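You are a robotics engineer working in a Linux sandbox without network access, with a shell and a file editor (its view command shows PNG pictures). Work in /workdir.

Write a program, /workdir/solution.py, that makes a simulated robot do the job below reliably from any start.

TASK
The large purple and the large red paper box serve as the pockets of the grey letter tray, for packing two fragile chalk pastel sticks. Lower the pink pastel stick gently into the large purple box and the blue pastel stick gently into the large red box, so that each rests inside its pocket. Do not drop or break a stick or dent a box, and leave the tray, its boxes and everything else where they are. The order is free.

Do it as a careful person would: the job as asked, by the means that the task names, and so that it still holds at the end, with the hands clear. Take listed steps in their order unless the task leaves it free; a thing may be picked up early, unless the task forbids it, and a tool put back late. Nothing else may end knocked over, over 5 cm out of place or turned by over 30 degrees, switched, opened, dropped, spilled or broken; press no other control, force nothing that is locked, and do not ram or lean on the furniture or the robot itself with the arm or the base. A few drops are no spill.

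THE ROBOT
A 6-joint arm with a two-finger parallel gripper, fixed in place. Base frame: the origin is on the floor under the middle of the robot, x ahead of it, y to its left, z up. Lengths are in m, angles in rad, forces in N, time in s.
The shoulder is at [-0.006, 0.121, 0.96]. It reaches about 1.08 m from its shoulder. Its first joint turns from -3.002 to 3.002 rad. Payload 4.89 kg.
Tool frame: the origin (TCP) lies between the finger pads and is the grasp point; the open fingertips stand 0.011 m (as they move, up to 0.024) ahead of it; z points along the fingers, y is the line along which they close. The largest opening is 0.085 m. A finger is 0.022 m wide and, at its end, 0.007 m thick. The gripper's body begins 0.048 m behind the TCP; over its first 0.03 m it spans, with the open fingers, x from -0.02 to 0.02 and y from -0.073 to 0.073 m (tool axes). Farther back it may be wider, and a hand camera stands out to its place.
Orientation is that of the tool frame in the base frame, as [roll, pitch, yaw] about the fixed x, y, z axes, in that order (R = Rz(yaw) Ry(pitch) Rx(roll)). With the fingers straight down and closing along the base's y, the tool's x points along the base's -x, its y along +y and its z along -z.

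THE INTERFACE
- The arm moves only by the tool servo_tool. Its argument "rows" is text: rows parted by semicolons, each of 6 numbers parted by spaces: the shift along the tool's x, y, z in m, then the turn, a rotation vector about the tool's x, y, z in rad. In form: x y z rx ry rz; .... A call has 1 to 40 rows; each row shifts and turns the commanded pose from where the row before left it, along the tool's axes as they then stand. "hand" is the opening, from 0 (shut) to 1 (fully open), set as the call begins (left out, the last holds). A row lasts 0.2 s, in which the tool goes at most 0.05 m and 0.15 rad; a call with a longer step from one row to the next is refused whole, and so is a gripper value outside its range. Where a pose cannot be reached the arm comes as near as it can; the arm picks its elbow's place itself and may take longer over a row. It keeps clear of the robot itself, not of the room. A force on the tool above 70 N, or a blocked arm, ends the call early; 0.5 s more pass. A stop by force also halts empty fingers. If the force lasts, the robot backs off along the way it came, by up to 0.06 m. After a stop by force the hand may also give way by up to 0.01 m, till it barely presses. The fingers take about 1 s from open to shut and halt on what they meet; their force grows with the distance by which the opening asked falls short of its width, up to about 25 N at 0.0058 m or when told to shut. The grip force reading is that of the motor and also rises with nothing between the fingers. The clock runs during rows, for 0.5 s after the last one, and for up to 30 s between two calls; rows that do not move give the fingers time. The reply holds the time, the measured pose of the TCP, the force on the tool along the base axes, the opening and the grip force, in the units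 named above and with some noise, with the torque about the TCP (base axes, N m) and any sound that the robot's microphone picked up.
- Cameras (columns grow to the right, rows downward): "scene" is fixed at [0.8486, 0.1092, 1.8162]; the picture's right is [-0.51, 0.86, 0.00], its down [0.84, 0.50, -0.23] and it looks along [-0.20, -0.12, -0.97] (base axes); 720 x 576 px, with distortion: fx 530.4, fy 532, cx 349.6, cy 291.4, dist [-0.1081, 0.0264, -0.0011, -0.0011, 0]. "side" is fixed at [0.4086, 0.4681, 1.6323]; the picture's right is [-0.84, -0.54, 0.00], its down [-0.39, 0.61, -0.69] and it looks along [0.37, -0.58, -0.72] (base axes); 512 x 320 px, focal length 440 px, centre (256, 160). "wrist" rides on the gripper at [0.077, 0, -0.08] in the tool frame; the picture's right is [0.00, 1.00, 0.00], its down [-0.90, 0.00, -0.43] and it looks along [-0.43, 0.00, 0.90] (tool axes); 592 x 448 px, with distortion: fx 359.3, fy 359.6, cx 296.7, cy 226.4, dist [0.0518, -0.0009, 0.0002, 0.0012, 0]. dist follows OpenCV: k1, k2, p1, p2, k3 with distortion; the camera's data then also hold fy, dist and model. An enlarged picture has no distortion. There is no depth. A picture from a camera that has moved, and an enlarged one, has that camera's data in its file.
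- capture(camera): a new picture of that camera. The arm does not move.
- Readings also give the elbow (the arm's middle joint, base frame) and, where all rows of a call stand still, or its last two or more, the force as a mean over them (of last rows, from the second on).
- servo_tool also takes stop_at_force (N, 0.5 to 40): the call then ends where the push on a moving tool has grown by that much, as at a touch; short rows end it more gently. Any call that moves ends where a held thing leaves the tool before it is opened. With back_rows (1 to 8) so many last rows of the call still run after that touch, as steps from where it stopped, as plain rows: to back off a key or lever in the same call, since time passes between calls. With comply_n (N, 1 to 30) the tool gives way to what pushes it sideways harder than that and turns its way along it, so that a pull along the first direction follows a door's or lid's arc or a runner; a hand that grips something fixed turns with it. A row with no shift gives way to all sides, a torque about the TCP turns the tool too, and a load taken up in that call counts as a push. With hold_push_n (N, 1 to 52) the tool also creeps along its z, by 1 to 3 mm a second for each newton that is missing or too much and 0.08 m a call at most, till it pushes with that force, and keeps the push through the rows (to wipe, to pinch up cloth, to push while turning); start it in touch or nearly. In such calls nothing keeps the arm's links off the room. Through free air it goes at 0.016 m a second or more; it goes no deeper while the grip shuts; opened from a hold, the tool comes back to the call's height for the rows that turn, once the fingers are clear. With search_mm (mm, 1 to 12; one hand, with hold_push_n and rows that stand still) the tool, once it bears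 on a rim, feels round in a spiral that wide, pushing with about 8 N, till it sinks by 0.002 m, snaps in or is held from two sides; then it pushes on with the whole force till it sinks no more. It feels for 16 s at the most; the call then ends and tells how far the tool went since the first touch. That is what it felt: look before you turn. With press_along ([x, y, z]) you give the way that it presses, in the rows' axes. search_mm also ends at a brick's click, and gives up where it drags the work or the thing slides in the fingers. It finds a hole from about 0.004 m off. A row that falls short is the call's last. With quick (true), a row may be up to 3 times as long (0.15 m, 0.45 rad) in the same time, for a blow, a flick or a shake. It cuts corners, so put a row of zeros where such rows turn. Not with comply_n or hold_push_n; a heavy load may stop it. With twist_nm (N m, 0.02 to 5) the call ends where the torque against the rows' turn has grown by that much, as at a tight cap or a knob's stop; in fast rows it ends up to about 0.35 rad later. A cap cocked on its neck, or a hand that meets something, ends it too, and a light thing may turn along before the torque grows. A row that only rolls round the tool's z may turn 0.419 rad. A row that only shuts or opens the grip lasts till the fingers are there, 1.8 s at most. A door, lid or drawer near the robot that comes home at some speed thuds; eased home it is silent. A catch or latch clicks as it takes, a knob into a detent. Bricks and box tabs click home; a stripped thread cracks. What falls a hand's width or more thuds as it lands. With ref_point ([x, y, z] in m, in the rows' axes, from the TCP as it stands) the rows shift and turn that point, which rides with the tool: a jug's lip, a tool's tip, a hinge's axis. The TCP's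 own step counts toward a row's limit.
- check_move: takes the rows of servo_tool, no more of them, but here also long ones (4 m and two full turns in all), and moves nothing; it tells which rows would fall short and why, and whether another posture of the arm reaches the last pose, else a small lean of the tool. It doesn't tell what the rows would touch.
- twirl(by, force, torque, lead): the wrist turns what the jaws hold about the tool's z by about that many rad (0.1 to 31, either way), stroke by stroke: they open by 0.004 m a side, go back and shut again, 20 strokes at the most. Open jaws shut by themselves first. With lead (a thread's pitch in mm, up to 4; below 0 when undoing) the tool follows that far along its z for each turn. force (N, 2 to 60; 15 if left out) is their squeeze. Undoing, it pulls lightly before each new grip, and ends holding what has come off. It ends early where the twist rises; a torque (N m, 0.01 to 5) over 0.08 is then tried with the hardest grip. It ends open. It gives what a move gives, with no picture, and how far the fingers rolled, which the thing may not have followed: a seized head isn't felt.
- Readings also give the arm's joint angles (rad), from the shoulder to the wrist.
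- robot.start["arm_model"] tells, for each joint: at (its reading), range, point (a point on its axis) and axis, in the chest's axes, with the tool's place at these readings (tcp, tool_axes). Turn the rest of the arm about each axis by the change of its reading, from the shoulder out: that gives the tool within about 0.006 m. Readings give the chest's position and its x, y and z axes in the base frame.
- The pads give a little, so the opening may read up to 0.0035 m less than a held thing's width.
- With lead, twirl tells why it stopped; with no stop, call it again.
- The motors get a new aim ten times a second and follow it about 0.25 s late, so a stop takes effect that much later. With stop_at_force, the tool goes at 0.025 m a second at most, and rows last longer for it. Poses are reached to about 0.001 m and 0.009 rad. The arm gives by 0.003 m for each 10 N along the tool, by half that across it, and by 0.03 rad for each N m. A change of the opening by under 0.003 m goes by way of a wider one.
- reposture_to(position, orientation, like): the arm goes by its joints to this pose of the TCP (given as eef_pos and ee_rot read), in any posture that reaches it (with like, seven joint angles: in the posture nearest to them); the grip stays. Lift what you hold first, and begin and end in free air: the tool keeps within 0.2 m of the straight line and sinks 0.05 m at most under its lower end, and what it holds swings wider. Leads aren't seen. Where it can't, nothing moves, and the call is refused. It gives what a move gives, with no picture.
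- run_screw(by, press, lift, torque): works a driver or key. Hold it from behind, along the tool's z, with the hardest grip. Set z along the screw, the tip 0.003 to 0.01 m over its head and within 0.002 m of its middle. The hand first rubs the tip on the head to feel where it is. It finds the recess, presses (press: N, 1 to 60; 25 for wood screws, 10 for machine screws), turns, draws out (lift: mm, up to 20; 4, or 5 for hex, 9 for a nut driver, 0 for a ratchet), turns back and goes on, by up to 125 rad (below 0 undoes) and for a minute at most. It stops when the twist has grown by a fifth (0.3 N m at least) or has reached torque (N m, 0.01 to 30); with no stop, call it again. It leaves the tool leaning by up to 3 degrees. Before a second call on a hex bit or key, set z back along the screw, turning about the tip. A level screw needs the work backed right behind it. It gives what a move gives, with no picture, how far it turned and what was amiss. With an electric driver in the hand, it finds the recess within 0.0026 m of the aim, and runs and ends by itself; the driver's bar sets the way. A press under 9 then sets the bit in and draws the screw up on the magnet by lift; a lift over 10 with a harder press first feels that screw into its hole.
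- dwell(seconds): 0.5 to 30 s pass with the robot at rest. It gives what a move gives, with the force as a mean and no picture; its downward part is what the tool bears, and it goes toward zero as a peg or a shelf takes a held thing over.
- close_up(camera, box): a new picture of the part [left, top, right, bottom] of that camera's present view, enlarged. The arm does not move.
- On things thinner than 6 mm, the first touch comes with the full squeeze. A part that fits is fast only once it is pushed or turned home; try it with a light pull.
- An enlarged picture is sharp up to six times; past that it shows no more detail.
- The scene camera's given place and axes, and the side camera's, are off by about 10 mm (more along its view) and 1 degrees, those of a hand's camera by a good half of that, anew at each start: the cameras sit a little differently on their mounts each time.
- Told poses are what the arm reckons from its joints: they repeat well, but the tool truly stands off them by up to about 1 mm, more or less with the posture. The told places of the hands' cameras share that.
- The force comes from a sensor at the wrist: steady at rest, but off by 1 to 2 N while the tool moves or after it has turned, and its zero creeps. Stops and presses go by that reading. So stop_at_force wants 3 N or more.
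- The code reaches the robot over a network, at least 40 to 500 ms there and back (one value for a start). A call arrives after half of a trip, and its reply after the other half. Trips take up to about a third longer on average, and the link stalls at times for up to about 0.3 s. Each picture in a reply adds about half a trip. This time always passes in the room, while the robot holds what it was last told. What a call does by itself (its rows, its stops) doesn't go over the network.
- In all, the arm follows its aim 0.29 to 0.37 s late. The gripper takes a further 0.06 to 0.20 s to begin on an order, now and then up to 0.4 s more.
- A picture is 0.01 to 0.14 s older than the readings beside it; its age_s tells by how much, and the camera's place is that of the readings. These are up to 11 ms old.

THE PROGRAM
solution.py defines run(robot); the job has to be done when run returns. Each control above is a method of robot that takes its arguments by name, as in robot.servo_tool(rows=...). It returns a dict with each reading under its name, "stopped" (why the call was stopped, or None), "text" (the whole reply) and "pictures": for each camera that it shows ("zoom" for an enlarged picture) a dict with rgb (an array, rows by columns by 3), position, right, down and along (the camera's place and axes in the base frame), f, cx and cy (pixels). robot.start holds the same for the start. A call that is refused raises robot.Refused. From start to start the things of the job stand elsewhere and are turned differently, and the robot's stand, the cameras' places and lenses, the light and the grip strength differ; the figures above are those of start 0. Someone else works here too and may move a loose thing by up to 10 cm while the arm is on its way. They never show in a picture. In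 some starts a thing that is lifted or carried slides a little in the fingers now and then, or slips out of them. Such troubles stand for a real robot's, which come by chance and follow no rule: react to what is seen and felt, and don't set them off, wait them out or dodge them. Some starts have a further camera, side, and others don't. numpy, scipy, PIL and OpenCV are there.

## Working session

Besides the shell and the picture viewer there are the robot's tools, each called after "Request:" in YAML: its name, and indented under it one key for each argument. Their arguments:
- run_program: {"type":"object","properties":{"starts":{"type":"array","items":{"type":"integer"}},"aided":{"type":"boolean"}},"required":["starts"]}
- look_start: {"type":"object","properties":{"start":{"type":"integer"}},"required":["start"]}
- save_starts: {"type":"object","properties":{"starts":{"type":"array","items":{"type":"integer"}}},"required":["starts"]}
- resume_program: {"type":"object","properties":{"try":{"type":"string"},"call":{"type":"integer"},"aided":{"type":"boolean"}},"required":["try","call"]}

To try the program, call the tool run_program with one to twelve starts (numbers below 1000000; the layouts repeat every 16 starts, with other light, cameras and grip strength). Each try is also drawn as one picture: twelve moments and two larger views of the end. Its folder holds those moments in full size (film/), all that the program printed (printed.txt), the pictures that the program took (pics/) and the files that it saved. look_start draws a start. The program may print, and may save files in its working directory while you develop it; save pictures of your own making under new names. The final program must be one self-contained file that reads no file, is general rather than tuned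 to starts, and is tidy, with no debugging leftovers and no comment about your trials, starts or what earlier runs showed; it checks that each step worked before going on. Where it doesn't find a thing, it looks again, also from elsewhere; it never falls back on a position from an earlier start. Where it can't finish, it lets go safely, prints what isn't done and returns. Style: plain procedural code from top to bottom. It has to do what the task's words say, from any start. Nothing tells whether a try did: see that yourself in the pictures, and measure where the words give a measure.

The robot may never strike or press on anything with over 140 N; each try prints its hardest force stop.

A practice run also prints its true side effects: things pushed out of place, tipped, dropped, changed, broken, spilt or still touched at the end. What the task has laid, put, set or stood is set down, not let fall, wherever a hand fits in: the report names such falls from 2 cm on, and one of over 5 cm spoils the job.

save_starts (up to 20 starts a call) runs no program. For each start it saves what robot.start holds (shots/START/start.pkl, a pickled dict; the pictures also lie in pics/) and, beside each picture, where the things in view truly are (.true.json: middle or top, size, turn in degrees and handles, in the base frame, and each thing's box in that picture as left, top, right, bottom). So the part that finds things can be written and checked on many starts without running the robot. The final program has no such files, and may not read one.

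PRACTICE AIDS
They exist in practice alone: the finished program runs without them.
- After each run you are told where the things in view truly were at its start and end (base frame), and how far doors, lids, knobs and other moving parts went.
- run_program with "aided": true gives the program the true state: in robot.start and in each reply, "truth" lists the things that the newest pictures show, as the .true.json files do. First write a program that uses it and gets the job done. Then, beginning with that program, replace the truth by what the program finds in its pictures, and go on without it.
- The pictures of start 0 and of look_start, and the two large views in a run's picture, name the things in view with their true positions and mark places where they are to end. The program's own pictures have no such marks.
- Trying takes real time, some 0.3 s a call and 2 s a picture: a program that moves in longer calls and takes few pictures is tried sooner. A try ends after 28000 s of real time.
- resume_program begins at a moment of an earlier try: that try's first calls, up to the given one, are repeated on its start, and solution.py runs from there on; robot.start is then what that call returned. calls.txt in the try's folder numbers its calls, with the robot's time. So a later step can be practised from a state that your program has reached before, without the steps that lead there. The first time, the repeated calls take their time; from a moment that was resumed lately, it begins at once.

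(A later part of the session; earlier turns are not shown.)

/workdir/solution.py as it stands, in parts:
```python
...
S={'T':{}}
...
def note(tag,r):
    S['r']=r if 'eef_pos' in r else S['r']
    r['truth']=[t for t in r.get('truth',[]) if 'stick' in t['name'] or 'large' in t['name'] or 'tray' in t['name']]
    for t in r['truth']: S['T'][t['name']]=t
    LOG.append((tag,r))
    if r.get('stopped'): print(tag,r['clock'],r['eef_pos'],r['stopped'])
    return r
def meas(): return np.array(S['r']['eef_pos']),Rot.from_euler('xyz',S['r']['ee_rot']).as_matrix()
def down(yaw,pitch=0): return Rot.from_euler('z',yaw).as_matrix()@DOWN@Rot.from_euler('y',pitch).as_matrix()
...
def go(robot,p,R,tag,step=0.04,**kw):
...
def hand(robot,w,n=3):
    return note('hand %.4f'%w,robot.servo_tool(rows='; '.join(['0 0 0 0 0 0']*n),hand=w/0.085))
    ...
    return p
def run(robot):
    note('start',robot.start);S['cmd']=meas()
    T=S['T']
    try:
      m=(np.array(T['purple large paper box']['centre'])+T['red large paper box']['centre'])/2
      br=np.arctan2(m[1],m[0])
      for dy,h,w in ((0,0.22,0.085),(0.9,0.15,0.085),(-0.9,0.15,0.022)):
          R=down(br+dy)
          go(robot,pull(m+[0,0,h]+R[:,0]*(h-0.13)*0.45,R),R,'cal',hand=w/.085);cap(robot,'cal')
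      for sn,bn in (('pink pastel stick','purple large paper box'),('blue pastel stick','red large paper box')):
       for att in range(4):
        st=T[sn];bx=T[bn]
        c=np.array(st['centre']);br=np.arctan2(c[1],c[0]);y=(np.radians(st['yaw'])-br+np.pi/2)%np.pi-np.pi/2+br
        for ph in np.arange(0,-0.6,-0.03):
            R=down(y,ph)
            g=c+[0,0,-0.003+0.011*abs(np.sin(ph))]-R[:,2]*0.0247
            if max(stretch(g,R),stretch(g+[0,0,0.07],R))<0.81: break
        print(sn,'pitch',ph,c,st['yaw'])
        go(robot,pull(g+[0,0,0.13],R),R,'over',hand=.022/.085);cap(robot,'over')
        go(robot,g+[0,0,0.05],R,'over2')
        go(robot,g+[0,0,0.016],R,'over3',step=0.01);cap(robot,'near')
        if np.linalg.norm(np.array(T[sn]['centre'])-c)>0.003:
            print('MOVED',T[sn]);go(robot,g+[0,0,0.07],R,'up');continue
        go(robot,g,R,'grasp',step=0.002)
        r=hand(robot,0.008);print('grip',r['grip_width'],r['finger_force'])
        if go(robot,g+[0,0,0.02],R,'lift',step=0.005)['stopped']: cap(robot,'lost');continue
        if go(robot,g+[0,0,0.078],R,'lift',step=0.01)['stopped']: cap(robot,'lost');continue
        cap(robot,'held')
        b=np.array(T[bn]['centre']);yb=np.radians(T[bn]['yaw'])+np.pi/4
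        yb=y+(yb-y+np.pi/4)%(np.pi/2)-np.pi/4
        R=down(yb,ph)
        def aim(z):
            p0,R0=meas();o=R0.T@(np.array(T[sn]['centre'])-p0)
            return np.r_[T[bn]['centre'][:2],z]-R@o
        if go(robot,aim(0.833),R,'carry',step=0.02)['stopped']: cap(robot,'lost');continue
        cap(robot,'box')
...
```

View /workdir/view/a.png

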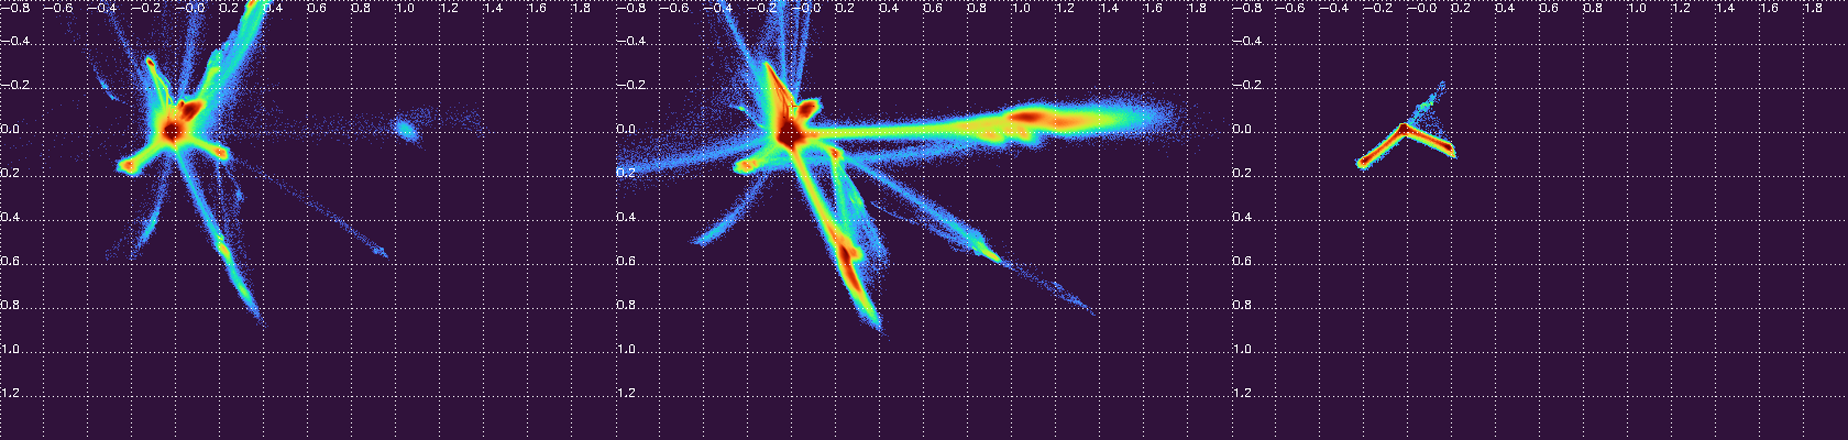

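```bash
cd /workdir; cp solution.py aided1.py; python3 - <<'E'
s=open('aided1.py').read()
s=s[:s.index('def run(robot)')]+'''
def run(robot):
    note('start',robot.start);S['cmd']=meas()
    T=S['T'];x0=robot.start['eef_pos'][0]
    sn='blue pastel stick';bn='red large paper box'
    def extra(n): return {k:v for k,v in T[n].items() if k not in('name','box','foot_top_z')}
    def pick(ws):
        st=T[sn];c=np.array(st['centre']);br=np.arctan2(c[1],c[0]);y=(np.radians(st['yaw'])-br+np.pi/2)%np.pi-np.pi/2+br
        R=down(y);g=c+[0,0,0.0225]
        go(robot,g+[0,0,0.08],R,'o',hand=.022/.085);go(robot,g,R,'g',step=0.005)
        print([(w,r['grip_width'],r['finger_force']) for w in ws for r in [hand(robot,w)]])
        return g,R
    g,R=pick((0.0105,0.01,0.0097,0.0094,0.009,0.0085,0.008,0.007))
    if abs(x0-0.3946)<1e-3:
        hand(robot,0.02)
        for h in (0.015,0.035,0.055,0.08):
            g,R=pick((0.009,))
            go(robot,g+[0.02,0,h],R,'l',step=0.01);r=hand(robot,0.022);print(h,extra(sn),r.get('sound'))
    else:
        go(robot,g+[0,0,0.08],R,'l',step=0.01)
        b=np.array(T[bn]['centre']);R=down(np.radians(T[bn]['yaw'])+np.pi/4)
        go(robot,np.r_[b[:2],g[2]+0.08],R,'c',step=0.02);go(robot,np.r_[b[:2],g[2]+0.008],R,'c',step=0.005)
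        for dz in (6,5,4,3,2,1):
            r=go(robot,np.r_[b[:2],g[2]+dz*1e-3],R,'p');print(dz,r['eef_pos'][2],r['mean force'],T[sn]['centre'],T[bn]['centre'])
        go(robot,np.r_[b[:2],g[2]+0.006],R,'p')
        hand(robot,0.017);print(extra(sn),extra(bn))
    go(robot,S['cmd'][0]+[0,0,0.09],R,'u',step=0.01)
'''
open('solution.py','w').write(s)
E
```

```text
(no output)
```

Request:
run_program:
  starts: [7,8]
  aided: true

```text
start 7: the program ran to its end; ended at 79 s after 32 calls; force stops 0; side effects: none; picture: runs/007_start7/film.png
truly, at the start (base frame, m): pink pastel stick middle [0.86, -0.244, 0.755], turned -58.0 degrees; purple large paper box middle [0.94, -0.02, 0.772], turned -90.0 degrees; blue pastel stick middle [0.851, -0.313, 0.755], turned 88.0 degrees; red large paper box middle [0.94, 0.12, 0.772], turned -90.0 degrees
truly, at the end (base frame, m): pink pastel stick middle [0.86, -0.244, 0.755], turned -58.0 degrees; purple large paper box middle [0.94, -0.02, 0.772], turned -90.0 degrees; blue pastel stick middle [0.895, -0.399, 0.755], turned 88.0 degrees; red large paper box middle [0.94, 0.12, 0.772], turned -90.0 degrees; orange paper sheet middle [1.165, -0.44, 0.75], its own corners [[1.085, -0.371, 0.75], [1.095, -0.52, 0.75], [1.245, -0.51, 0.75], [1.235, -0.36, 0.75]], 100% lying open; bone folder middle [1.18, -0.305, 0.753], turned -6.0 degrees; purple paper sheet middle [1.17, -0.63, 0.75], its own corners [[1.103, -0.548, 0.75], [1.087, -0.697, 0.75], [1.237, -0.713, 0.75], [1.252, -0.564, 0.75]], 100% lying open
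[(0.0105, 0.0103, 0.1), (0.01, 0.0103, 0.0), (0.0097, 0.0103, 0.0), (0.0094, 0.0103, 0.1), (0.009, 0.0091, 0.1), (0.0085, 0.0091, 0.0), (0.008, 0.0091, 0.0), (0.007, 0.006, 0.0)]
[(0.009, 0.0101, 5.0)]
0.015 {'centre': [0.885, -0.399, 0.755], 'size': [0.052, 0.01, 0.01], 'yaw': 88.0, 'tilt': 0} None
[(0.009, 0.0101, 1.8)]
0.035 {'centre': [0.894, -0.399, 0.755], 'size': [0.052, 0.01, 0.01], 'yaw': 88.0, 'tilt': 0} None
[(0.009, 0.0211, 34.2)]
0.055 {'centre': [0.892, -0.4, 0.755], 'size': [0.052, 0.01, 0.01], 'yaw': 88.0, 'tilt': 0} None
[(0.009, 0.0187, 34.6)]
0.08 {'centre': [0.895, -0.399, 0.755], 'size': [0.052, 0.01, 0.01], 'yaw': 88.0, 'tilt': 90} None

start 8: the program ran to its end; ended at 47 s after 22 calls; force stops 0; side effects: none; picture: runs/007_start8/film.png
truly, at the start (base frame, m): pink pastel stick middle [0.754, 0.508, 0.755], turned 168.0 degrees; purple large paper box middle [0.467, 0.509, 0.772], turned -45.0 degrees; blue pastel stick middle [0.737, 0.438, 0.755], turned 0.0 degrees; red large paper box middle [0.368, 0.608, 0.772], turned -45.0 degrees; letter tray middle [0.417, 0.559, 0.782], turned 45.0 degrees
truly, at the end (base frame, m): pink pastel stick middle [0.754, 0.508, 0.755], turned 168.0 degrees; purple large paper box middle [0.467, 0.509, 0.772], turned -45.0 degrees; blue pastel stick middle [0.367, 0.608, 0.76], turned 0.0 degrees; red large paper box middle [0.368, 0.608, 0.772], turned -45.0 degrees; letter tray middle [0.417, 0.559, 0.782], turned 45.0 degrees; blue paper box middle [0.448, 0.848, 0.763], turned -19.0 degrees; pale green paper sheet middle [0.615, 0.686, 0.751], its own corners [[0.509, 0.69, 0.752], [0.61, 0.58, 0.754], [0.721, 0.681, 0.75], [0.619, 0.792, 0.75]], 100% lying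 open; pale yellow paper box middle [0.474, 0.872, 0.788], turned -20.0 degrees; coat button middle [0.332, 0.912, 0.752], turned -16.0 degrees; neon yellow paper box middle [0.519, 0.889, 0.763], turned -17.0 degrees; coat button middle [0.272, 0.937, 0.752], turned 21.0 degrees; hot pink paper box middle [0.628, 0.854, 0.763], turned -62.0 degrees; coat button middle [0.389, 0.969, 0.752], turned 42.0 degrees; pale teal paper box middle [0.671, 0.829, 0.788], turned -3.0 degrees; coat button middle [0.325, 0.976, 0.752], turned -32.0 degrees; green paper box middle [0.701, 0.796, 0.763], turned -76.0 degrees
[(0.0105, 0.0107, 0.1), (0.01, 0.0107, 0.1), (0.0097, 0.0107, 0.1), (0.0094, 0.0099, 1.3), (0.009, 0.0099, 1.2), (0.0085, 0.0099, 5.0), (0.008, 0.0099, 5.1), (0.007, 0.0099, 8.6)]
6 0.7833 [0.01, -0.12, 0.58] [0.367, 0.608, 0.761] [0.368, 0.608, 0.772]
5 0.7823 [-0.11, -0.17, 0.61] [0.367, 0.608, 0.76] [0.368, 0.608, 0.772]
4 0.7822 [-0.22, -0.32, 2.91] [0.367, 0.608, 0.76] [0.368, 0.608, 0.772]
3 0.7822 [-0.62, -0.81, 5.38] [0.367, 0.608, 0.76] [0.368, 0.608, 0.772]
2 0.7822 [-0.97, -1.39, 7.54] [0.367, 0.608, 0.76] [0.368, 0.608, 0.772]
1 0.7821 [-1.27, -1.98, 9.48] [0.367, 0.608, 0.76] [0.368, 0.608, 0.772]
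{'centre': [0.367, 0.608, 0.76], 'size': [0.052, 0.01, 0.01], 'yaw': 0.0, 'tilt': 0} {'centre': [0.368, 0.608, 0.772], 'size': [0.075, 0.074, 0.036], 'yaw': -45.0, 'tilt': 0}
```

```bash
cd /workdir; cut -c1-110 runs/007_start7/calls.txt | head -40; ls runs/007_start7/film | head -20
```

```text
1 4.9 s servo_tool
2 9.2 s servo_tool
3 10.8 s servo_tool
4 12.2 s servo_tool
5 13.5 s servo_tool
6 14.8 s servo_tool
7 16.8 s servo_tool
8 18.2 s servo_tool
9 19.5 s servo_tool
10 20.9 s servo_tool
11 22.6 s servo_tool
12 24.4 s servo_tool
13 28.7 s servo_tool
14 30.3 s servo_tool
15 32.1 s servo_tool
16 33.8 s servo_tool
17 35.5 s servo_tool
18 39.9 s servo_tool
19 41.6 s servo_tool
20 43.0 s servo_tool
21 44.5 s servo_tool
22 46.1 s servo_tool
23 51.3 s servo_tool
24 57.4 s servo_tool
25 59.1 s servo_tool
26 60.7 s servo_tool
27 62.1 s servo_tool
28 66.5 s servo_tool
29 72.6 s servo_tool
30 75.5 s servo_tool
31 77.1 s servo_tool
32 78.5 s servo_tool
00_0s.png
01_9s.png
02_15s.png
03_29s.png
04_34s.png
05_40s.png
06_46s.png
07_51s.png
08_57s.png
09_73s.png
10_78s.png
11_79s.png
```

View /workdir/runs/007_start7/film.png

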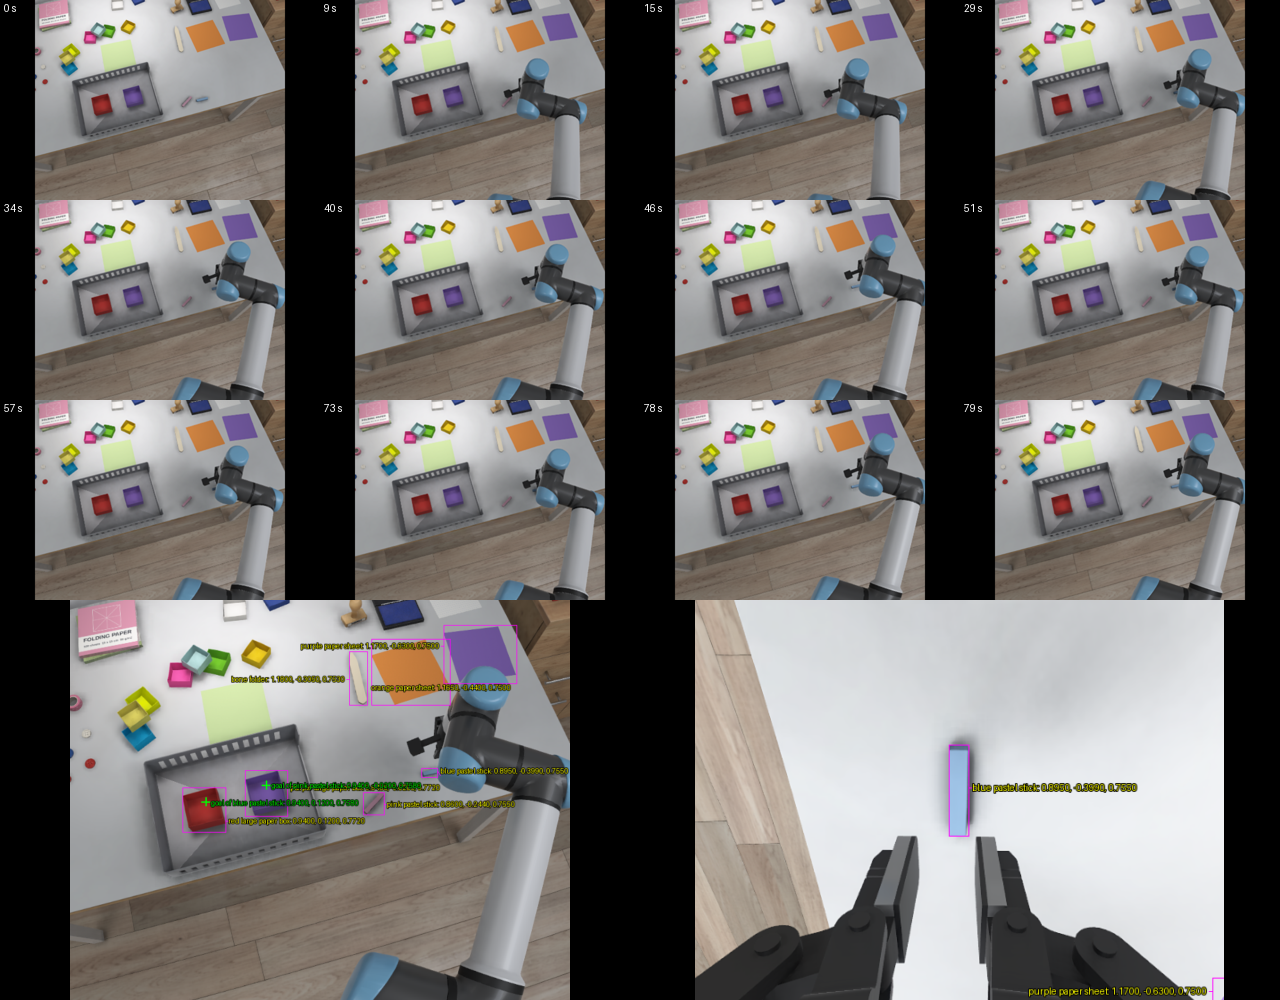

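```bash
cd /workdir; python3 - <<'E'
s=open('aided1.py').read()
s=s[:s.index('def run(robot)')]+'''
def run(robot):
    note('start',robot.start);S['cmd']=meas()
    T=S['T'];x0=robot.start['eef_pos'][0]
    seven=abs(x0-0.3946)<1e-3
    sn='pink pastel stick' if seven else 'blue pastel stick'
    def extra(n): return {k:v for k,v in T[n].items() if k not in('name','box','foot_top_z')}
    def pick(ws):
        while True:
            st=T[sn];c=np.array(st['centre']);br=np.arctan2(c[1],c[0]);y=(np.radians(st['yaw'])-br+np.pi/2)%np.pi-np.pi/2+br
            R=down(y);g=c+[0,0,0.0225]
            go(robot,g+[0,0,0.08],R,'o',hand=.022/.085);go(robot,g+[0,0,0.02],R,'g',step=0.005)
            if np.linalg.norm(c-T[sn]['centre'])<0.002: break
        go(robot,g,R,'g',step=0.005)
        print([(w,r['grip_width'],r['finger_force']) for w in ws for r in [hand(robot,w)] if w<0.012])
        return g,R
    g,R=pick((0.0095,0.022,0.009,0.022,0.0087,0.022,0.0084,0.022,0.008,0.014,0.0095,0.014,0.009,0.014,0.0085,0.014,0.008,0.014,0.0095,0.009,0.0085,0.008,0.0075))
    if seven:
        r=hand(robot,0);print('shut',r['grip_width'],r['finger_force'],extra(sn),r['text'][-100:]);hand(robot,0.022)
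    else:
        hand(robot,0.02)
        for h in ((0.035,0.055) if abs(x0-0.4322)<1e-3 else (0.08,)):
            g,R=pick((0.0085,))
            go(robot,g+[0.01,0,h],R,'l',step=0.01);z=T[sn]['centre'][2];r=hand(robot,0.022);print(h,z,extra(sn),[k for k in r if 'sound' in k or 'hear' in k])
    go(robot,S['cmd'][0]+[0,0,0.06],R,'u',step=0.01)
'''
open('solution.py','w').write(s)
E
```

```text
(no output)
```

Request:
run_program:
  starts: [7,10,11]
  aided: true

```text
start 7: the program ran to its end; ended at 59 s after 31 calls; force stops 0; side effects: pastel broken; picture: runs/008_start7/film.png
truly, at the start (base frame, m): pink pastel stick middle [0.86, -0.244, 0.755], turned -58.0 degrees; purple large paper box middle [0.94, -0.02, 0.772], turned -90.0 degrees; blue pastel stick middle [0.851, -0.313, 0.755], turned 88.0 degrees; red large paper box middle [0.94, 0.12, 0.772], turned -90.0 degrees
truly, at the end (base frame, m): pink pastel stick middle [8.198, -12.002, -59.995], turned -60.0 degrees; purple large paper box middle [0.94, -0.02, 0.772], turned -90.0 degrees; blue pastel stick middle [0.851, -0.313, 0.755], turned 88.0 degrees; red large paper box middle [0.94, 0.12, 0.772], turned -90.0 degrees; bone folder middle [1.18, -0.305, 0.753], turned -6.0 degrees; orange paper sheet middle [1.165, -0.44, 0.75], its own corners [[1.085, -0.371, 0.75], [1.095, -0.52, 0.75], [1.245, -0.51, 0.75], [1.235, -0.36, 0.75]], 100% lying open; letter tray middle [0.94, 0.05, 0.782], turned 0.0 degrees; pale green paper sheet middle [1.17, 0.0, 0.751], its own corners [[1.098, 0.078, 0.752], [1.092, -0.072, 0.754], [1.241, -0.078, 0.75], [1.248, 0.071, 0.75]], 100% lying open; purple paper sheet middle [1.17, -0.63, 0.75], its own corners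 [[1.103, -0.548, 0.75], [1.087, -0.697, 0.75], [1.237, -0.713, 0.75], [1.252, -0.564, 0.75]], 100% lying open; rubber stamp middle [1.35, -0.35, 0.789], turned -80.0 degrees
[(0.0095, 0.0101, 2.1), (0.009, 0.0101, 1.0), (0.0087, 0.0101, 7.2), (0.0084, 0.0101, 24.2), (0.008, 0.0101, 24.3), (0.0095, 0.0101, 0.0), (0.009, 0.0101, 3.1), (0.0085, 0.0101, 6.6), (0.008, 0.0101, 9.4), (0.0095, 0.0101, 1.1), (0.009, 0.0101, 0.1), (0.0085, 0.0101, 11.3), (0.008, 0.0101, 10.8), (0.0075, 0.0101, 15.9)]
hand 0.0000 54.4 [0.9118, -0.2989, 0.7778] stopped in row 3: the held thing left the tool; the commanded pose is now the measured one
shut 0.0 35.3 {'centre': [8.198, -12.002, -59.995], 'size': [0.06, 0.01, 0.01], 'yaw': -60.0, 'tilt': 0} rd: crash
stopped in row 3: the held thing left the tool; the commanded pose is now the measured one

start 10: the program ran to its end; ended at 75 s after 40 calls; force stops 0; side effects: none; picture: runs/008_start10/film.png
truly, at the start (base frame, m): pink pastel stick middle [0.98, -0.218, 0.755], turned 40.0 degrees; purple large paper box middle [0.89, 0.03, 0.772], turned -90.0 degrees; blue pastel stick middle [0.817, -0.186, 0.755], turned -94.0 degrees; red large paper box middle [0.89, 0.17, 0.772], turned -90.0 degrees
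truly, at the end (base frame, m): pink pastel stick middle [0.98, -0.218, 0.755], turned 40.0 degrees; purple large paper box middle [0.89, 0.03, 0.772], turned -90.0 degrees; blue pastel stick middle [0.837, -0.186, 0.755], turned -94.0 degrees; red large paper box middle [0.89, 0.17, 0.772], turned -90.0 degrees; bone folder middle [1.13, -0.255, 0.753], turned -6.0 degrees; letter tray middle [0.89, 0.1, 0.782], turned 0.0 degrees; orange paper sheet middle [1.115, -0.39, 0.75], its own corners [[1.035, -0.32, 0.75], [1.045, -0.47, 0.75], [1.195, -0.46, 0.75], [1.185, -0.31, 0.75]], 100% lying open; pale green paper sheet middle [1.12, 0.05, 0.751], its own corners [[1.048, 0.128, 0.752], [1.042, -0.022, 0.754], [1.191, -0.028, 0.75], [1.198, 0.122, 0.75]], 100% lying open
[(0.0095, 0.0101, 0.1), (0.009, 0.0101, 5.0), (0.0087, 0.0101, 41.6), (0.0084, 0.0101, 7.3), (0.008, 0.0101, 9.1), (0.0095, 0.0101, 2.6), (0.009, 0.0101, 4.1), (0.0085, 0.0101, 8.4), (0.008, 0.0101, 11.1), (0.0095, 0.0101, 3.9), (0.009, 0.0101, 4.1), (0.0085, 0.0101, 7.8), (0.008, 0.0101, 7.4), (0.0075, 0.0101, 11.7)]
[(0.0085, 0.0101, 22.6)]
0.035 0.79 {'centre': [0.827, -0.186, 0.755], 'size': [0.052, 0.01, 0.01], 'yaw': -94.0, 'tilt': 0} []
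[(0.0085, 0.0101, 6.4)]
0.055 0.81 {'centre': [0.837, -0.186, 0.755], 'size': [0.052, 0.01, 0.01], 'yaw': -94.0, 'tilt': 0} []

start 11: the program ran to its end; ended at 66 s after 34 calls; force stops 0; side effects: pastel was dropped, not set down; picture: runs/008_start11/film.png
truly, at the start (base frame, m): pink pastel stick middle [1.014, -0.066, 0.755], turned -151.0 degrees; purple large paper box middle [0.84, 0.08, 0.772], turned -90.0 degrees; blue pastel stick middle [0.831, -0.152, 0.755], turned -127.0 degrees; red large paper box middle [0.84, 0.22, 0.772], turned -90.0 degrees
truly, at the end (base frame, m): pink pastel stick middle [1.014, -0.066, 0.755], turned -151.0 degrees; purple large paper box middle [0.84, 0.08, 0.772], turned -90.0 degrees; blue pastel stick middle [0.839, -0.151, 0.755], turned -127.0 degrees; red large paper box middle [0.84, 0.22, 0.772], turned -90.0 degrees; bone folder middle [1.08, -0.205, 0.753], turned -6.0 degrees; orange paper sheet middle [1.065, -0.34, 0.75], its own corners [[0.985, -0.27, 0.75], [0.995, -0.42, 0.75], [1.145, -0.41, 0.75], [1.135, -0.26, 0.75]], 100% lying open; letter tray middle [0.84, 0.15, 0.782], turned 0.0 degrees; pale green paper sheet middle [1.07, 0.1, 0.751], its own corners [[0.998, 0.178, 0.752], [0.992, 0.028, 0.754], [1.141, 0.022, 0.75], [1.148, 0.172, 0.75]], 100% lying open; golden yellow paper box middle [1.205, 0.018, 0.763], turned -135.0 degrees; rubber stamp middle [1.25, -0.25, 0.789], turned -80.0 degrees
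[(0.0095, 0.0099, 0.1), (0.009, 0.0099, 6.2), (0.0087, 0.0099, 43.4), (0.0084, 0.0099, 7.8), (0.008, 0.0099, 10.2), (0.0095, 0.0099, 0.0), (0.009, 0.0099, 2.8), (0.0085, 0.0099, 8.1), (0.008, 0.0099, 10.3), (0.0095, 0.0099, 0.4), (0.009, 0.0099, 0.1), (0.0085, 0.0099, 21.6), (0.008, 0.0099, 22.1), (0.0075, 0.0099, 22.7)]
[(0.0085, 0.0099, 25.2)]
0.08 0.835 {'centre': [0.839, -0.151, 0.755], 'size': [0.052, 0.01, 0.01], 'yaw': -127.0, 'tilt': 0} []
```

```bash
cd /workdir; python3 - <<'E'
s=open('solution.py').read()
s=s[:s.index('    g,R=pick((0.0095,0.022')]+'''
    g,R=pick(())
    out=open('grip.txt','w')
    for fr in (0.0122,0.013,0.014,0.016,0.019):
        for ask in (0.009,0.0085,0.008):
            v=[]
            for k in range(6):
                a=hand(robot,fr+0.0001*k);r=hand(robot,ask+0.00005*(k-2));v.append('%4.1f(%4.1f,%.1f)'%(r['finger_force'],a['grip_width']*1e3,r['clock']-a['clock']))
            print(fr,ask,' '.join(v),file=out)
    out.close()
    hand(robot,0.02)
    go(robot,S['cmd'][0]+[0,0,0.06],R,'u',step=0.01)
'''
open('solution.py','w').write(s)
E
```

```text
(no output)
```

Request:
run_program:
  starts: [7,10,11]
  aided: true

```text
start 7: the program ran to its end; ended at 301 s after 185 calls; force stops 0; side effects: pastel broken; picture: runs/009_start7/film.png
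truly, at the start (base frame, m): pink pastel stick middle [0.86, -0.244, 0.755], turned -58.0 degrees; purple large paper box middle [0.94, -0.02, 0.772], turned -90.0 degrees; blue pastel stick middle [0.851, -0.313, 0.755], turned 88.0 degrees; red large paper box middle [0.94, 0.12, 0.772], turned -90.0 degrees
truly, at the end (base frame, m): pink pastel stick middle [8.198, -12.002, -59.995], turned -58.0 degrees; purple large paper box middle [0.94, -0.02, 0.772], turned -90.0 degrees; blue pastel stick middle [0.851, -0.313, 0.755], turned 88.0 degrees; red large paper box middle [0.94, 0.12, 0.772], turned -90.0 degrees; letter tray middle [0.94, 0.05, 0.782], turned 0.0 degrees; bone folder middle [1.18, -0.305, 0.753], turned -6.0 degrees; orange paper sheet middle [1.165, -0.44, 0.75], its own corners [[1.085, -0.371, 0.75], [1.095, -0.52, 0.75], [1.245, -0.51, 0.75], [1.235, -0.36, 0.75]], 100% lying open; pale green paper sheet middle [1.17, 0.0, 0.751], its own corners [[1.098, 0.078, 0.752], [1.092, -0.072, 0.754], [1.241, -0.078, 0.75], [1.248, 0.071, 0.75]], 100% lying open
[]

start 10: the program ran to its end; ended at 289 s after 187 calls; force stops 0; side effects: none; picture: runs/009_start10/film.png
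truly, at the start (base frame, m): pink pastel stick middle [0.98, -0.218, 0.755], turned 40.0 degrees; purple large paper box middle [0.89, 0.03, 0.772], turned -90.0 degrees; blue pastel stick middle [0.817, -0.186, 0.755], turned -94.0 degrees; red large paper box middle [0.89, 0.17, 0.772], turned -90.0 degrees
truly, at the end (base frame, m): pink pastel stick middle [0.98, -0.218, 0.755], turned 40.0 degrees; purple large paper box middle [0.89, 0.03, 0.772], turned -90.0 degrees; blue pastel stick middle [0.808, -0.271, 0.755], turned -94.0 degrees; red large paper box middle [0.89, 0.17, 0.772], turned -90.0 degrees; bone folder middle [1.13, -0.255, 0.753], turned -6.0 degrees; orange paper sheet middle [1.115, -0.39, 0.75], its own corners [[1.035, -0.32, 0.75], [1.045, -0.47, 0.75], [1.195, -0.46, 0.75], [1.185, -0.31, 0.75]], 100% lying open; letter tray middle [0.89, 0.1, 0.782], turned 0.0 degrees; purple paper sheet middle [1.12, -0.58, 0.75], its own corners [[1.053, -0.498, 0.75], [1.038, -0.647, 0.75], [1.187, -0.662, 0.75], [1.202, -0.513, 0.75]], 100% lying open
[]

start 11: the program ran to its end; ended at 297 s after 185 calls; force stops 0; side effects: none; picture: runs/009_start11/film.png
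truly, at the start (base frame, m): pink pastel stick middle [1.014, -0.066, 0.755], turned -151.0 degrees; purple large paper box middle [0.84, 0.08, 0.772], turned -90.0 degrees; blue pastel stick middle [0.831, -0.152, 0.755], turned -127.0 degrees; red large paper box middle [0.84, 0.22, 0.772], turned -90.0 degrees
truly, at the end (base frame, m): pink pastel stick middle [1.014, -0.066, 0.755], turned -151.0 degrees; purple large paper box middle [0.84, 0.08, 0.772], turned -90.0 degrees; blue pastel stick middle [0.831, -0.152, 0.755], turned -127.0 degrees; red large paper box middle [0.84, 0.22, 0.772], turned -90.0 degrees; bone folder middle [1.08, -0.205, 0.753], turned -6.0 degrees; orange paper sheet middle [1.065, -0.34, 0.75], its own corners [[0.985, -0.27, 0.75], [0.995, -0.42, 0.75], [1.145, -0.41, 0.75], [1.135, -0.26, 0.75]], 100% lying open; letter tray middle [0.84, 0.15, 0.782], turned 0.0 degrees; pale green paper sheet middle [1.07, 0.1, 0.751], its own corners [[0.998, 0.178, 0.752], [0.992, 0.028, 0.754], [1.141, 0.022, 0.75], [1.148, 0.172, 0.75]], 100% lying open; golden yellow paper box middle [1.205, 0.018, 0.763], turned -135.0 degrees; rubber stamp middle [1.25, -0.25, 0.789], turned -80.0 degrees
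[]
```

```bash
cd /workdir; tail -n 20 runs/009_start*/grip.txt
```

```text
==> runs/009_start10/grip.txt <==
0.0122 0.009  5.4(12.1,1.2)  1.4(12.9,1.3)  0.3(12.9,1.3)  1.9(12.9,1.3)  1.4(12.9,1.3)  0.2(12.9,1.3)
0.0122 0.0085  6.6(12.1,1.3) 21.8(12.5,1.5)  6.1(12.1,1.3) 22.2(12.5,1.5)  5.4(12.1,1.3)  4.2(12.9,1.4)
0.0122 0.008  7.5(11.7,1.2)  8.1(12.5,1.7)  9.8(12.5,1.5) 11.2(12.5,1.7) 22.3(12.5,1.7) 22.9(13.3,1.5)
0.013 0.009  6.4(13.3,1.4)  4.4(12.9,1.3)  3.9(12.9,1.3)  4.6(13.7,1.5)  2.3(13.7,1.5)  2.2(13.7,1.5)
0.013 0.0085  8.0(12.9,1.5) 22.7(13.7,1.5)  6.1(13.3,1.5) 22.7(13.7,1.7)  7.2(13.3,1.5)  7.6(13.7,1.5)
0.013 0.008  9.6(12.5,1.5) 10.0(13.7,1.4) 10.3(13.7,1.5) 22.4(13.7,1.7) 22.8(13.3,1.7) 23.0(13.3,1.5)
0.014 0.009  5.9(14.0,1.5)  1.7(13.7,1.5)  3.8(14.0,1.5)  1.2(14.8,1.5)  3.4(14.0,1.5)  1.0(14.8,1.5)
0.014 0.0085  7.8(14.0,2.1) 22.4(14.4,1.5)  4.9(14.0,1.5)  6.4(14.8,1.6) 22.8(14.4,1.5)  5.4(14.0,1.5)
0.014 0.008  8.8(14.8,1.5) 10.0(14.4,1.5) 11.6(14.4,2.1)  8.2(14.4,1.5) 10.0(14.4,1.5) 22.7(14.4,1.5)
0.016 0.009  6.0(16.0,1.8)  2.3(15.6,1.5)  0.8(16.0,1.5)  0.2(16.0,1.5)  0.0(16.0,1.5)  0.0(17.2,1.5)
0.016 0.0085  5.5(16.0,1.7) 23.1(15.6,1.5)  5.9(16.0,1.5) 22.6(16.8,1.5)  5.4(16.0,1.5) 41.7(16.8,1.7)
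0.016 0.008  7.4(16.0,1.5)  9.6(16.4,1.5) 10.2(16.4,1.7) 22.1(16.4,1.7) 23.3(16.0,1.5) 22.7(16.0,1.5)
0.019 0.009  5.3(19.1,1.7)  1.5(19.5,1.5)  0.5(18.7,1.5)  0.4(18.7,1.5)  0.0(18.7,1.5)  0.0(19.1,1.5)
0.019 0.0085  6.1(19.1,1.5) 22.0(19.5,1.7)  5.4(19.1,1.7) 22.4(19.5,1.5)  5.5(19.1,1.5) 41.4(19.5,1.9)
0.019 0.008  7.8(18.7,1.5)  9.4(19.5,1.7)  9.7(19.5,1.5) 23.6(19.5,1.9) 22.8(19.1,1.5) 23.6(19.1,1.5)

==> runs/009_start11/grip.txt <==
0.0122 0.009  6.1(12.1,1.4)  1.7(12.7,1.4)  0.9(12.7,1.4)  0.3(12.7,1.4)  0.2(12.7,1.3)  0.1(12.7,1.3)
0.0122 0.0085 23.5(12.1,1.3)  6.2(12.1,1.3)  7.8(12.7,1.8) 23.4(12.4,1.4)  6.2(13.3,1.6) 43.9(12.7,1.4)
0.0122 0.008  7.6(11.5,1.3)  9.3(12.4,1.5) 12.0(12.4,1.5) 23.6(12.4,1.7) 11.4(13.3,1.6) 11.2(12.4,1.8)
0.013 0.009  3.1(13.6,1.6)  1.2(12.7,1.4)  0.0(12.7,1.3)  3.5(12.7,1.4)  0.7(13.6,1.5)  0.6(13.9,1.5)
0.013 0.0085  6.6(12.7,1.5) 23.3(12.4,1.5)  6.7(13.3,1.6) 23.1(13.6,1.8)  7.6(13.3,1.6) 43.7(13.6,1.5)
0.013 0.008 11.4(12.7,1.5) 24.3(13.3,1.7) 24.1(13.3,1.8) 23.2(13.3,1.8) 11.2(13.3,2.0) 12.1(13.3,1.6)
0.014 0.009  1.7(14.3,1.8)  2.2(13.9,1.5)  0.8(13.9,1.5)  0.6(13.9,1.5)  0.1(13.9,1.6)  4.7(14.9,1.6)
0.014 0.0085  8.7(13.6,1.6) 23.1(14.3,1.8)  5.8(13.9,1.6) 22.9(14.9,1.8)  5.7(13.9,1.6) 44.2(14.9,1.6)
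0.014 0.008  8.7(13.6,1.5)  8.5(14.3,1.5) 10.5(14.3,1.7) 23.6(14.3,1.5) 12.0(13.9,1.6) 23.6(14.3,1.8)
0.016 0.009  5.7(16.1,1.6)  2.2(15.5,1.6)  0.4(16.1,1.7)  0.3(16.1,1.5)  0.0(16.1,1.5)  0.1(16.7,1.7)
0.016 0.0085  6.2(16.1,1.6) 23.2(15.5,1.8)  6.1(16.1,1.6) 23.3(16.7,1.6)  6.3(16.1,1.5) 44.0(16.7,1.5)
0.016 0.008  8.2(15.5,1.5)  9.9(16.4,1.5) 10.4(16.4,1.6) 23.3(16.4,1.6) 24.6(16.1,1.8) 23.6(16.1,1.6)
0.019 0.009  6.3(19.2,1.6)  1.8(19.5,1.7)  0.6(18.9,1.7)  0.5(18.9,1.7)  0.1(18.9,1.7)  0.0(20.1,1.8)
0.019 0.0085  7.0(18.9,1.6) 24.8(19.5,1.6)  5.7(19.2,1.8) 23.8(19.5,1.5)  5.7(19.2,1.5) 43.9(19.5,1.7)
0.019 0.008  8.4(18.9,1.5)  9.9(19.5,1.5) 10.2(19.5,1.6) 23.6(19.5,1.8) 24.7(19.2,1.6) 24.8(19.2,1.9)

==> runs/009_start7/grip.txt <==
0.0122 0.009  2.9(12.5,1.4) 29.5(12.0,2.0)  0.0(12.0,1.9)  0.1(12.0,1.3)  0.0(12.5,1.4)  0.0(12.5,1.4)
0.0122 0.0085  0.0(12.5,1.4)  0.0(12.7,1.6)  0.0(12.7,1.6)  0.0(12.7,1.6)  0.0(12.5,1.4)  0.1(12.5,1.4)
0.0122 0.008  0.2(12.5,1.6)  0.0(12.5,1.5)  0.1(12.7,1.5)  0.1(12.5,1.5)  0.0(13.2,1.5)  0.0(12.5,1.5)
0.013 0.009  0.1(13.2,1.6)  0.0(13.7,1.6)  0.0(13.2,1.5)  0.1(13.2,1.5)  0.1(13.2,1.5)  0.0(13.2,1.6)
0.013 0.0085  0.0(13.2,1.5)  0.1(13.2,1.8)  0.0(13.2,1.6)  0.1(12.7,1.6)  0.0(13.2,1.6)  0.0(13.7,1.6)
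0.013 0.008  0.0(13.2,1.5)  0.1(13.2,1.6)  0.1(12.7,1.6)  0.1(13.7,1.5)  0.0(13.7,1.5)  0.0(13.9,2.3)
0.014 0.009  0.1(13.7,1.5)  0.1(14.4,1.5)  0.1(14.4,1.5)  0.0(14.4,1.6)  0.1(14.4,1.6)  0.1(14.4,1.6)
0.014 0.0085  0.1(13.9,1.6)  0.1(13.9,1.6)  0.1(14.4,2.2)  0.1(13.9,1.5)  0.1(14.4,1.6)  0.1(14.4,1.6)
0.014 0.008  0.0(13.9,1.6)  0.0(14.4,1.6)  0.0(14.4,1.6)  0.0(14.9,1.5)  0.1(14.4,1.7)  0.1(14.4,1.5)
0.016 0.009  0.1(15.6,1.9)  0.1(16.1,1.6)  0.0(16.3,1.5)  0.0(16.3,1.7)  0.0(16.1,1.5)  0.0(16.1,1.8)
0.016 0.0085  0.1(16.3,1.7)  0.0(16.1,1.5)  0.1(16.1,1.5)  0.1(16.8,1.5)  0.1(16.8,1.7)  0.1(16.3,1.5)
0.016 0.008  0.0(16.1,1.6)  0.1(15.6,1.5)  0.0(16.3,1.5)  0.2(16.1,1.5)  0.1(16.1,1.7)  0.0(16.3,1.5)
0.019 0.009  0.0(19.2,1.5)  0.1(19.2,1.7)  0.0(19.2,1.7)  0.1(19.7,1.5)  0.0(19.7,1.7)  0.0(19.2,1.9)
0.019 0.0085  0.0(19.7,1.7)  0.0(19.2,1.8)  0.1(19.2,1.5)  0.1(19.7,1.7)  0.1(19.2,1.7)  0.1(19.2,1.7)
0.019 0.008  0.2(18.7,1.5)  0.1(19.7,1.7)  0.0(18.7,1.7)  0.1(18.7,1.7)  0.0(18.7,1.7)  0.1(19.2,1.7)
```

```bash
cd /workdir; python3 - <<'E'
s=open('solution.py').read()
s=s[:s.index('    g,R=pick(())')]+'''
    g,R=pick(())
    out=open('grip.txt','w')
    rng=np.random.default_rng(int(x0*1e4))
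    for ask in list(rng.uniform(0.0062,0.0079,50))+[0.0085]*5+[0.00845]*5+list(rng.uniform(0.0079,0.0097,40)):
        a=hand(robot,0.022);r=hand(robot,ask)
        print('%.3f %.1f %.1f %.1f %.1f'%(ask*1e3,r['finger_force'],a['grip_width']*1e3,r['grip_width']*1e3,r['clock']-a['clock']),file=out)
    out.close()
    hand(robot,0.02)
    go(robot,S['cmd'][0]+[0,0,0.06],R,'u',step=0.01)
'''
open('solution.py','w').write(s)
E
```

```text
(no output)
```

Request:
run_program:
  starts: [7,10,13]
  aided: true

```text
start 7: the program ran to its end; ended at 372 s after 207 calls; force stops 0; side effects: pastel broken; picture: runs/010_start7/film.png
truly, at the start (base frame, m): pink pastel stick middle [0.86, -0.244, 0.755], turned -58.0 degrees; purple large paper box middle [0.94, -0.02, 0.772], turned -90.0 degrees; blue pastel stick middle [0.851, -0.313, 0.755], turned 88.0 degrees; red large paper box middle [0.94, 0.12, 0.772], turned -90.0 degrees
truly, at the end (base frame, m): pink pastel stick middle [8.198, -12.002, -59.995], turned -58.0 degrees; purple large paper box middle [0.94, -0.02, 0.772], turned -90.0 degrees; blue pastel stick middle [0.851, -0.313, 0.755], turned 88.0 degrees; red large paper box middle [0.94, 0.12, 0.772], turned -90.0 degrees; bone folder middle [1.18, -0.305, 0.753], turned -6.0 degrees; orange paper sheet middle [1.165, -0.44, 0.75], its own corners [[1.085, -0.371, 0.75], [1.095, -0.52, 0.75], [1.245, -0.51, 0.75], [1.235, -0.36, 0.75]], 100% lying open; letter tray middle [0.94, 0.05, 0.782], turned 0.0 degrees; pale green paper sheet middle [1.17, 0.0, 0.751], its own corners [[1.098, 0.078, 0.752], [1.092, -0.072, 0.754], [1.241, -0.078, 0.75], [1.248, 0.071, 0.75]], 100% lying open; purple paper sheet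 middle [1.17, -0.63, 0.75], its own corners [[1.103, -0.548, 0.75], [1.087, -0.697, 0.75], [1.237, -0.713, 0.75], [1.252, -0.564, 0.75]], 100% lying open
[]
hand 0.0086 241.7 [0.9057, -0.2849, 0.7779] stopped in row 3: the held thing left the tool; the commanded pose is now the measured one

start 10: the program ran to its end; ended at 357 s after 207 calls; force stops 0; side effects: none; picture: runs/010_start10/film.png
truly, at the start (base frame, m): pink pastel stick middle [0.98, -0.218, 0.755], turned 40.0 degrees; purple large paper box middle [0.89, 0.03, 0.772], turned -90.0 degrees; blue pastel stick middle [0.817, -0.186, 0.755], turned -94.0 degrees; red large paper box middle [0.89, 0.17, 0.772], turned -90.0 degrees
truly, at the end (base frame, m): pink pastel stick middle [0.98, -0.218, 0.755], turned 40.0 degrees; purple large paper box middle [0.89, 0.03, 0.772], turned -90.0 degrees; blue pastel stick middle [0.789, -0.242, 0.755], turned -104.0 degrees; red large paper box middle [0.89, 0.17, 0.772], turned -90.0 degrees; bone folder middle [1.13, -0.255, 0.753], turned -6.0 degrees; orange paper sheet middle [1.115, -0.39, 0.75], its own corners [[1.035, -0.32, 0.75], [1.045, -0.47, 0.75], [1.195, -0.46, 0.75], [1.185, -0.31, 0.75]], 100% lying open; letter tray middle [0.89, 0.1, 0.782], turned 0.0 degrees
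[]
hand 0.0088 228.0 [0.7885, -0.2433, 0.7772] stopped in row 3: the held thing left the tool; the commanded pose is now the measured one
hand 0.0089 232.1 [0.7885, -0.2433, 0.7772] stopped in row 3: the held thing left the tool; the commanded pose is now the measured one
hand 0.0089 271.4 [0.7885, -0.2433, 0.7772] stopped in row 3: the held thing left the tool; the commanded pose is now the measured one
hand 0.0088 275.2 [0.7885, -0.2433, 0.7772] stopped in row 3: the held thing left the tool; the commanded pose is now the measured one

start 13: the program ran to its end; ended at 356 s after 207 calls; force stops 0; side effects: none; picture: runs/010_start13/film.png
truly, at the start (base frame, m): pink pastel stick middle [0.711, -0.225, 0.755], turned 87.0 degrees; purple large paper box middle [0.84, 0.03, 0.772], turned -90.0 degrees; blue pastel stick middle [0.851, -0.213, 0.755], turned -174.0 degrees; red large paper box middle [0.84, 0.17, 0.772], turned -90.0 degrees; letter tray middle [0.84, 0.1, 0.782], turned 0.0 degrees
truly, at the end (base frame, m): pink pastel stick middle [0.711, -0.225, 0.755], turned 87.0 degrees; purple large paper box middle [0.84, 0.03, 0.772], turned -90.0 degrees; blue pastel stick middle [0.937, -0.215, 0.755], turned -174.0 degrees; red large paper box middle [0.84, 0.17, 0.772], turned -90.0 degrees; bone folder middle [1.08, -0.255, 0.753], turned -6.0 degrees; orange paper sheet middle [1.065, -0.39, 0.75], its own corners [[0.985, -0.321, 0.75], [0.995, -0.47, 0.75], [1.145, -0.46, 0.75], [1.135, -0.31, 0.75]], 100% lying open; pale green paper sheet middle [1.07, 0.05, 0.751], its own corners [[0.998, 0.128, 0.752], [0.992, -0.022, 0.754], [1.141, -0.028, 0.75], [1.148, 0.121, 0.75]], 100% lying open; rubber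 stamp middle [1.25, -0.3, 0.789], turned -80.0 degrees; golden yellow paper box middle [1.205, -0.033, 0.763], turned -135.0 degrees; letter tray middle [0.84, 0.1, 0.782], turned 0.0 degrees; ink pad middle [1.234, -0.42, 0.757], turned -90.0 degrees; purple paper sheet middle [1.07, -0.58, 0.75], its own corners [[1.003, -0.498, 0.75], [0.987, -0.647, 0.75], [1.137, -0.663, 0.75], [1.152, -0.513, 0.75]], 100% lying open; green paper box middle [1.209, 0.067, 0.763], turned -121.0 degrees; pale teal paper box middle [1.211, 0.112, 0.788], turned -48.0 degrees; ink pad lid middle [1.306, -0.42, 0.754], turned to 180.0 degrees (shut 0.0, open 180.0); glue stick cap middle [1.37, -0.28, 0.83], turned -90.0 degrees
truly, parts that move: ink pad lid turns from 0 (shut) to 180 (open) degrees: 180 at the start, 180 to 180 on the way, 180 at the end
[]
```

```bash
cd /workdir; python3 - <<'E'
import numpy as np,glob
for f in sorted(glob.glob('runs/010_start*/grip.txt')):
    D=np.loadtxt(f);print(f,D[50:60,1],D[50:60,2])
    print('seq',' '.join('%.2f:%.0f'%(a,b) for a,b in D[60:,:2]))
    D=D[:50];D=D[np.argsort(D[:,0])]
    print('sorted',' '.join('%.2f:%.0f'%(a,b) for a,b in D[:,:2]))
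E
```

```text
runs/010_start10/grip.txt [ 5.8 21.9  5.6 22.   5.2 22.3  5.5 22.3  5.8 22.1] [21.8 21.5 21.8 21.5 21.8 21.5 21.8 21.5 21.8 21.5]
seq 8.86:5 8.85:2 8.87:2 9.06:1 9.31:0 9.61:0 8.05:6 8.25:9 8.29:23 8.10:23 9.51:0 8.23:6 8.68:42 8.36:8 8.86:3 8.81:7 9.33:2 8.83:42 9.55:1 8.13:7 8.74:42 8.98:1 9.13:0 8.99:6 9.57:2 8.44:7 9.56:3 8.64:8 7.92:10 8.16:24 9.10:6 9.18:2 9.27:1 9.31:0 9.09:0 9.48:0 8.28:6 9.08:2 8.56:7 8.22:22
sorted 6.25:26 6.27:25 6.29:26 6.37:26 6.40:25 6.40:26 6.41:25 6.43:23 6.44:24 6.44:26 6.51:26 6.54:23 6.63:26 6.66:25 6.68:26 6.75:25 6.90:25 6.98:13 6.99:13 7.00:13 7.03:13 7.03:13 7.05:13 7.05:13 7.07:26 7.09:12 7.12:13 7.15:25 7.20:26 7.24:14 7.24:26 7.28:25 7.36:23 7.36:11 7.41:23 7.46:23 7.53:24 7.62:24 7.67:23 7.68:23 7.71:23 7.72:24 7.74:22 7.74:23 7.78:24 7.81:23 7.82:22 7.84:23 7.86:23 7.90:23
runs/010_start13/grip.txt [12.6 12.5 11.6 12.  12.1 11.9 12.5 11.6 11.7 11.7] [22.4 22.4 22.4 22.4 22.4 22.4 22.4 22.4 22.4 22.4]
seq 9.04:2 8.28:4 9.66:1 8.73:4 8.13:4 9.44:1 9.30:0 8.19:4 9.40:0 8.77:4 9.00:1 8.61:4 8.12:5 9.62:1 8.04:4 8.33:5 8.22:4 8.61:12 8.78:12 8.86:2 8.89:22 9.23:4 8.57:4 8.05:5 8.28:5 7.93:5 8.41:5 8.57:12 9.69:2 9.17:0 8.68:4 9.16:1 8.34:4 8.11:5 8.71:12 8.31:12 9.43:2 9.09:1 8.53:4 9.69:1
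sorted 6.21:14 6.22:12 6.27:9 6.28:13 6.31:12 6.39:13 6.41:13 6.48:12 6.50:13 6.55:13 6.57:13 6.60:13 6.64:13 6.65:13 6.67:13 6.67:12 6.71:12 6.71:13 6.82:13 6.86:13 6.90:13 6.91:12 6.95:13 6.96:13 6.97:13 7.01:13 7.07:13 7.12:13 7.13:13 7.13:13 7.15:13 7.22:6 7.25:6 7.29:13 7.34:6 7.37:6 7.41:6 7.42:6 7.46:6 7.48:6 7.48:12 7.49:6 7.58:7 7.63:4 7.73:6 7.74:6 7.77:5 7.80:5 7.84:5 7.90:13
runs/010_start7/grip.txt [ 6.2 24.2  6.3 23.4  6.2 23.2  5.8 23.8  5.7 23.1] [22.1 21.6 22.1 21.6 22.1 21.6 22.1 21.6 22.1 21.6]
seq 9.37:0 8.80:6 8.64:0 8.22:0 8.78:0 9.68:0 9.37:0 8.39:0 9.69:0 9.56:0 8.80:0 8.49:0 7.90:0 9.02:0 9.00:0 8.60:0 8.04:0 8.78:0 8.32:0 8.38:0 8.41:0 9.03:0 9.28:0 8.80:0 9.02:0 9.49:0 8.79:0 8.15:0 8.09:0 8.46:0 9.02:0 8.69:0 8.78:0 9.52:0 9.08:0 8.14:0 8.74:0 9.00:0 8.93:0 9.23:0
sorted 6.23:24 6.24:24 6.26:26 6.31:24 6.32:24 6.35:23 6.35:26 6.40:27 6.45:26 6.46:27 6.48:27 6.50:24 6.50:27 6.53:27 6.62:27 6.65:27 6.67:26 6.71:27 6.85:27 6.95:27 6.96:27 7.02:26 7.04:27 7.08:27 7.09:27 7.09:27 7.12:27 7.13:25 7.17:26 7.27:24 7.28:24 7.31:24 7.32:23 7.35:24 7.42:24 7.44:24 7.45:25 7.47:24 7.49:24 7.50:24 7.57:24 7.60:24 7.61:23 7.68:24 7.74:24 7.74:24 7.80:24 7.83:24 7.83:24 7.85:24
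```

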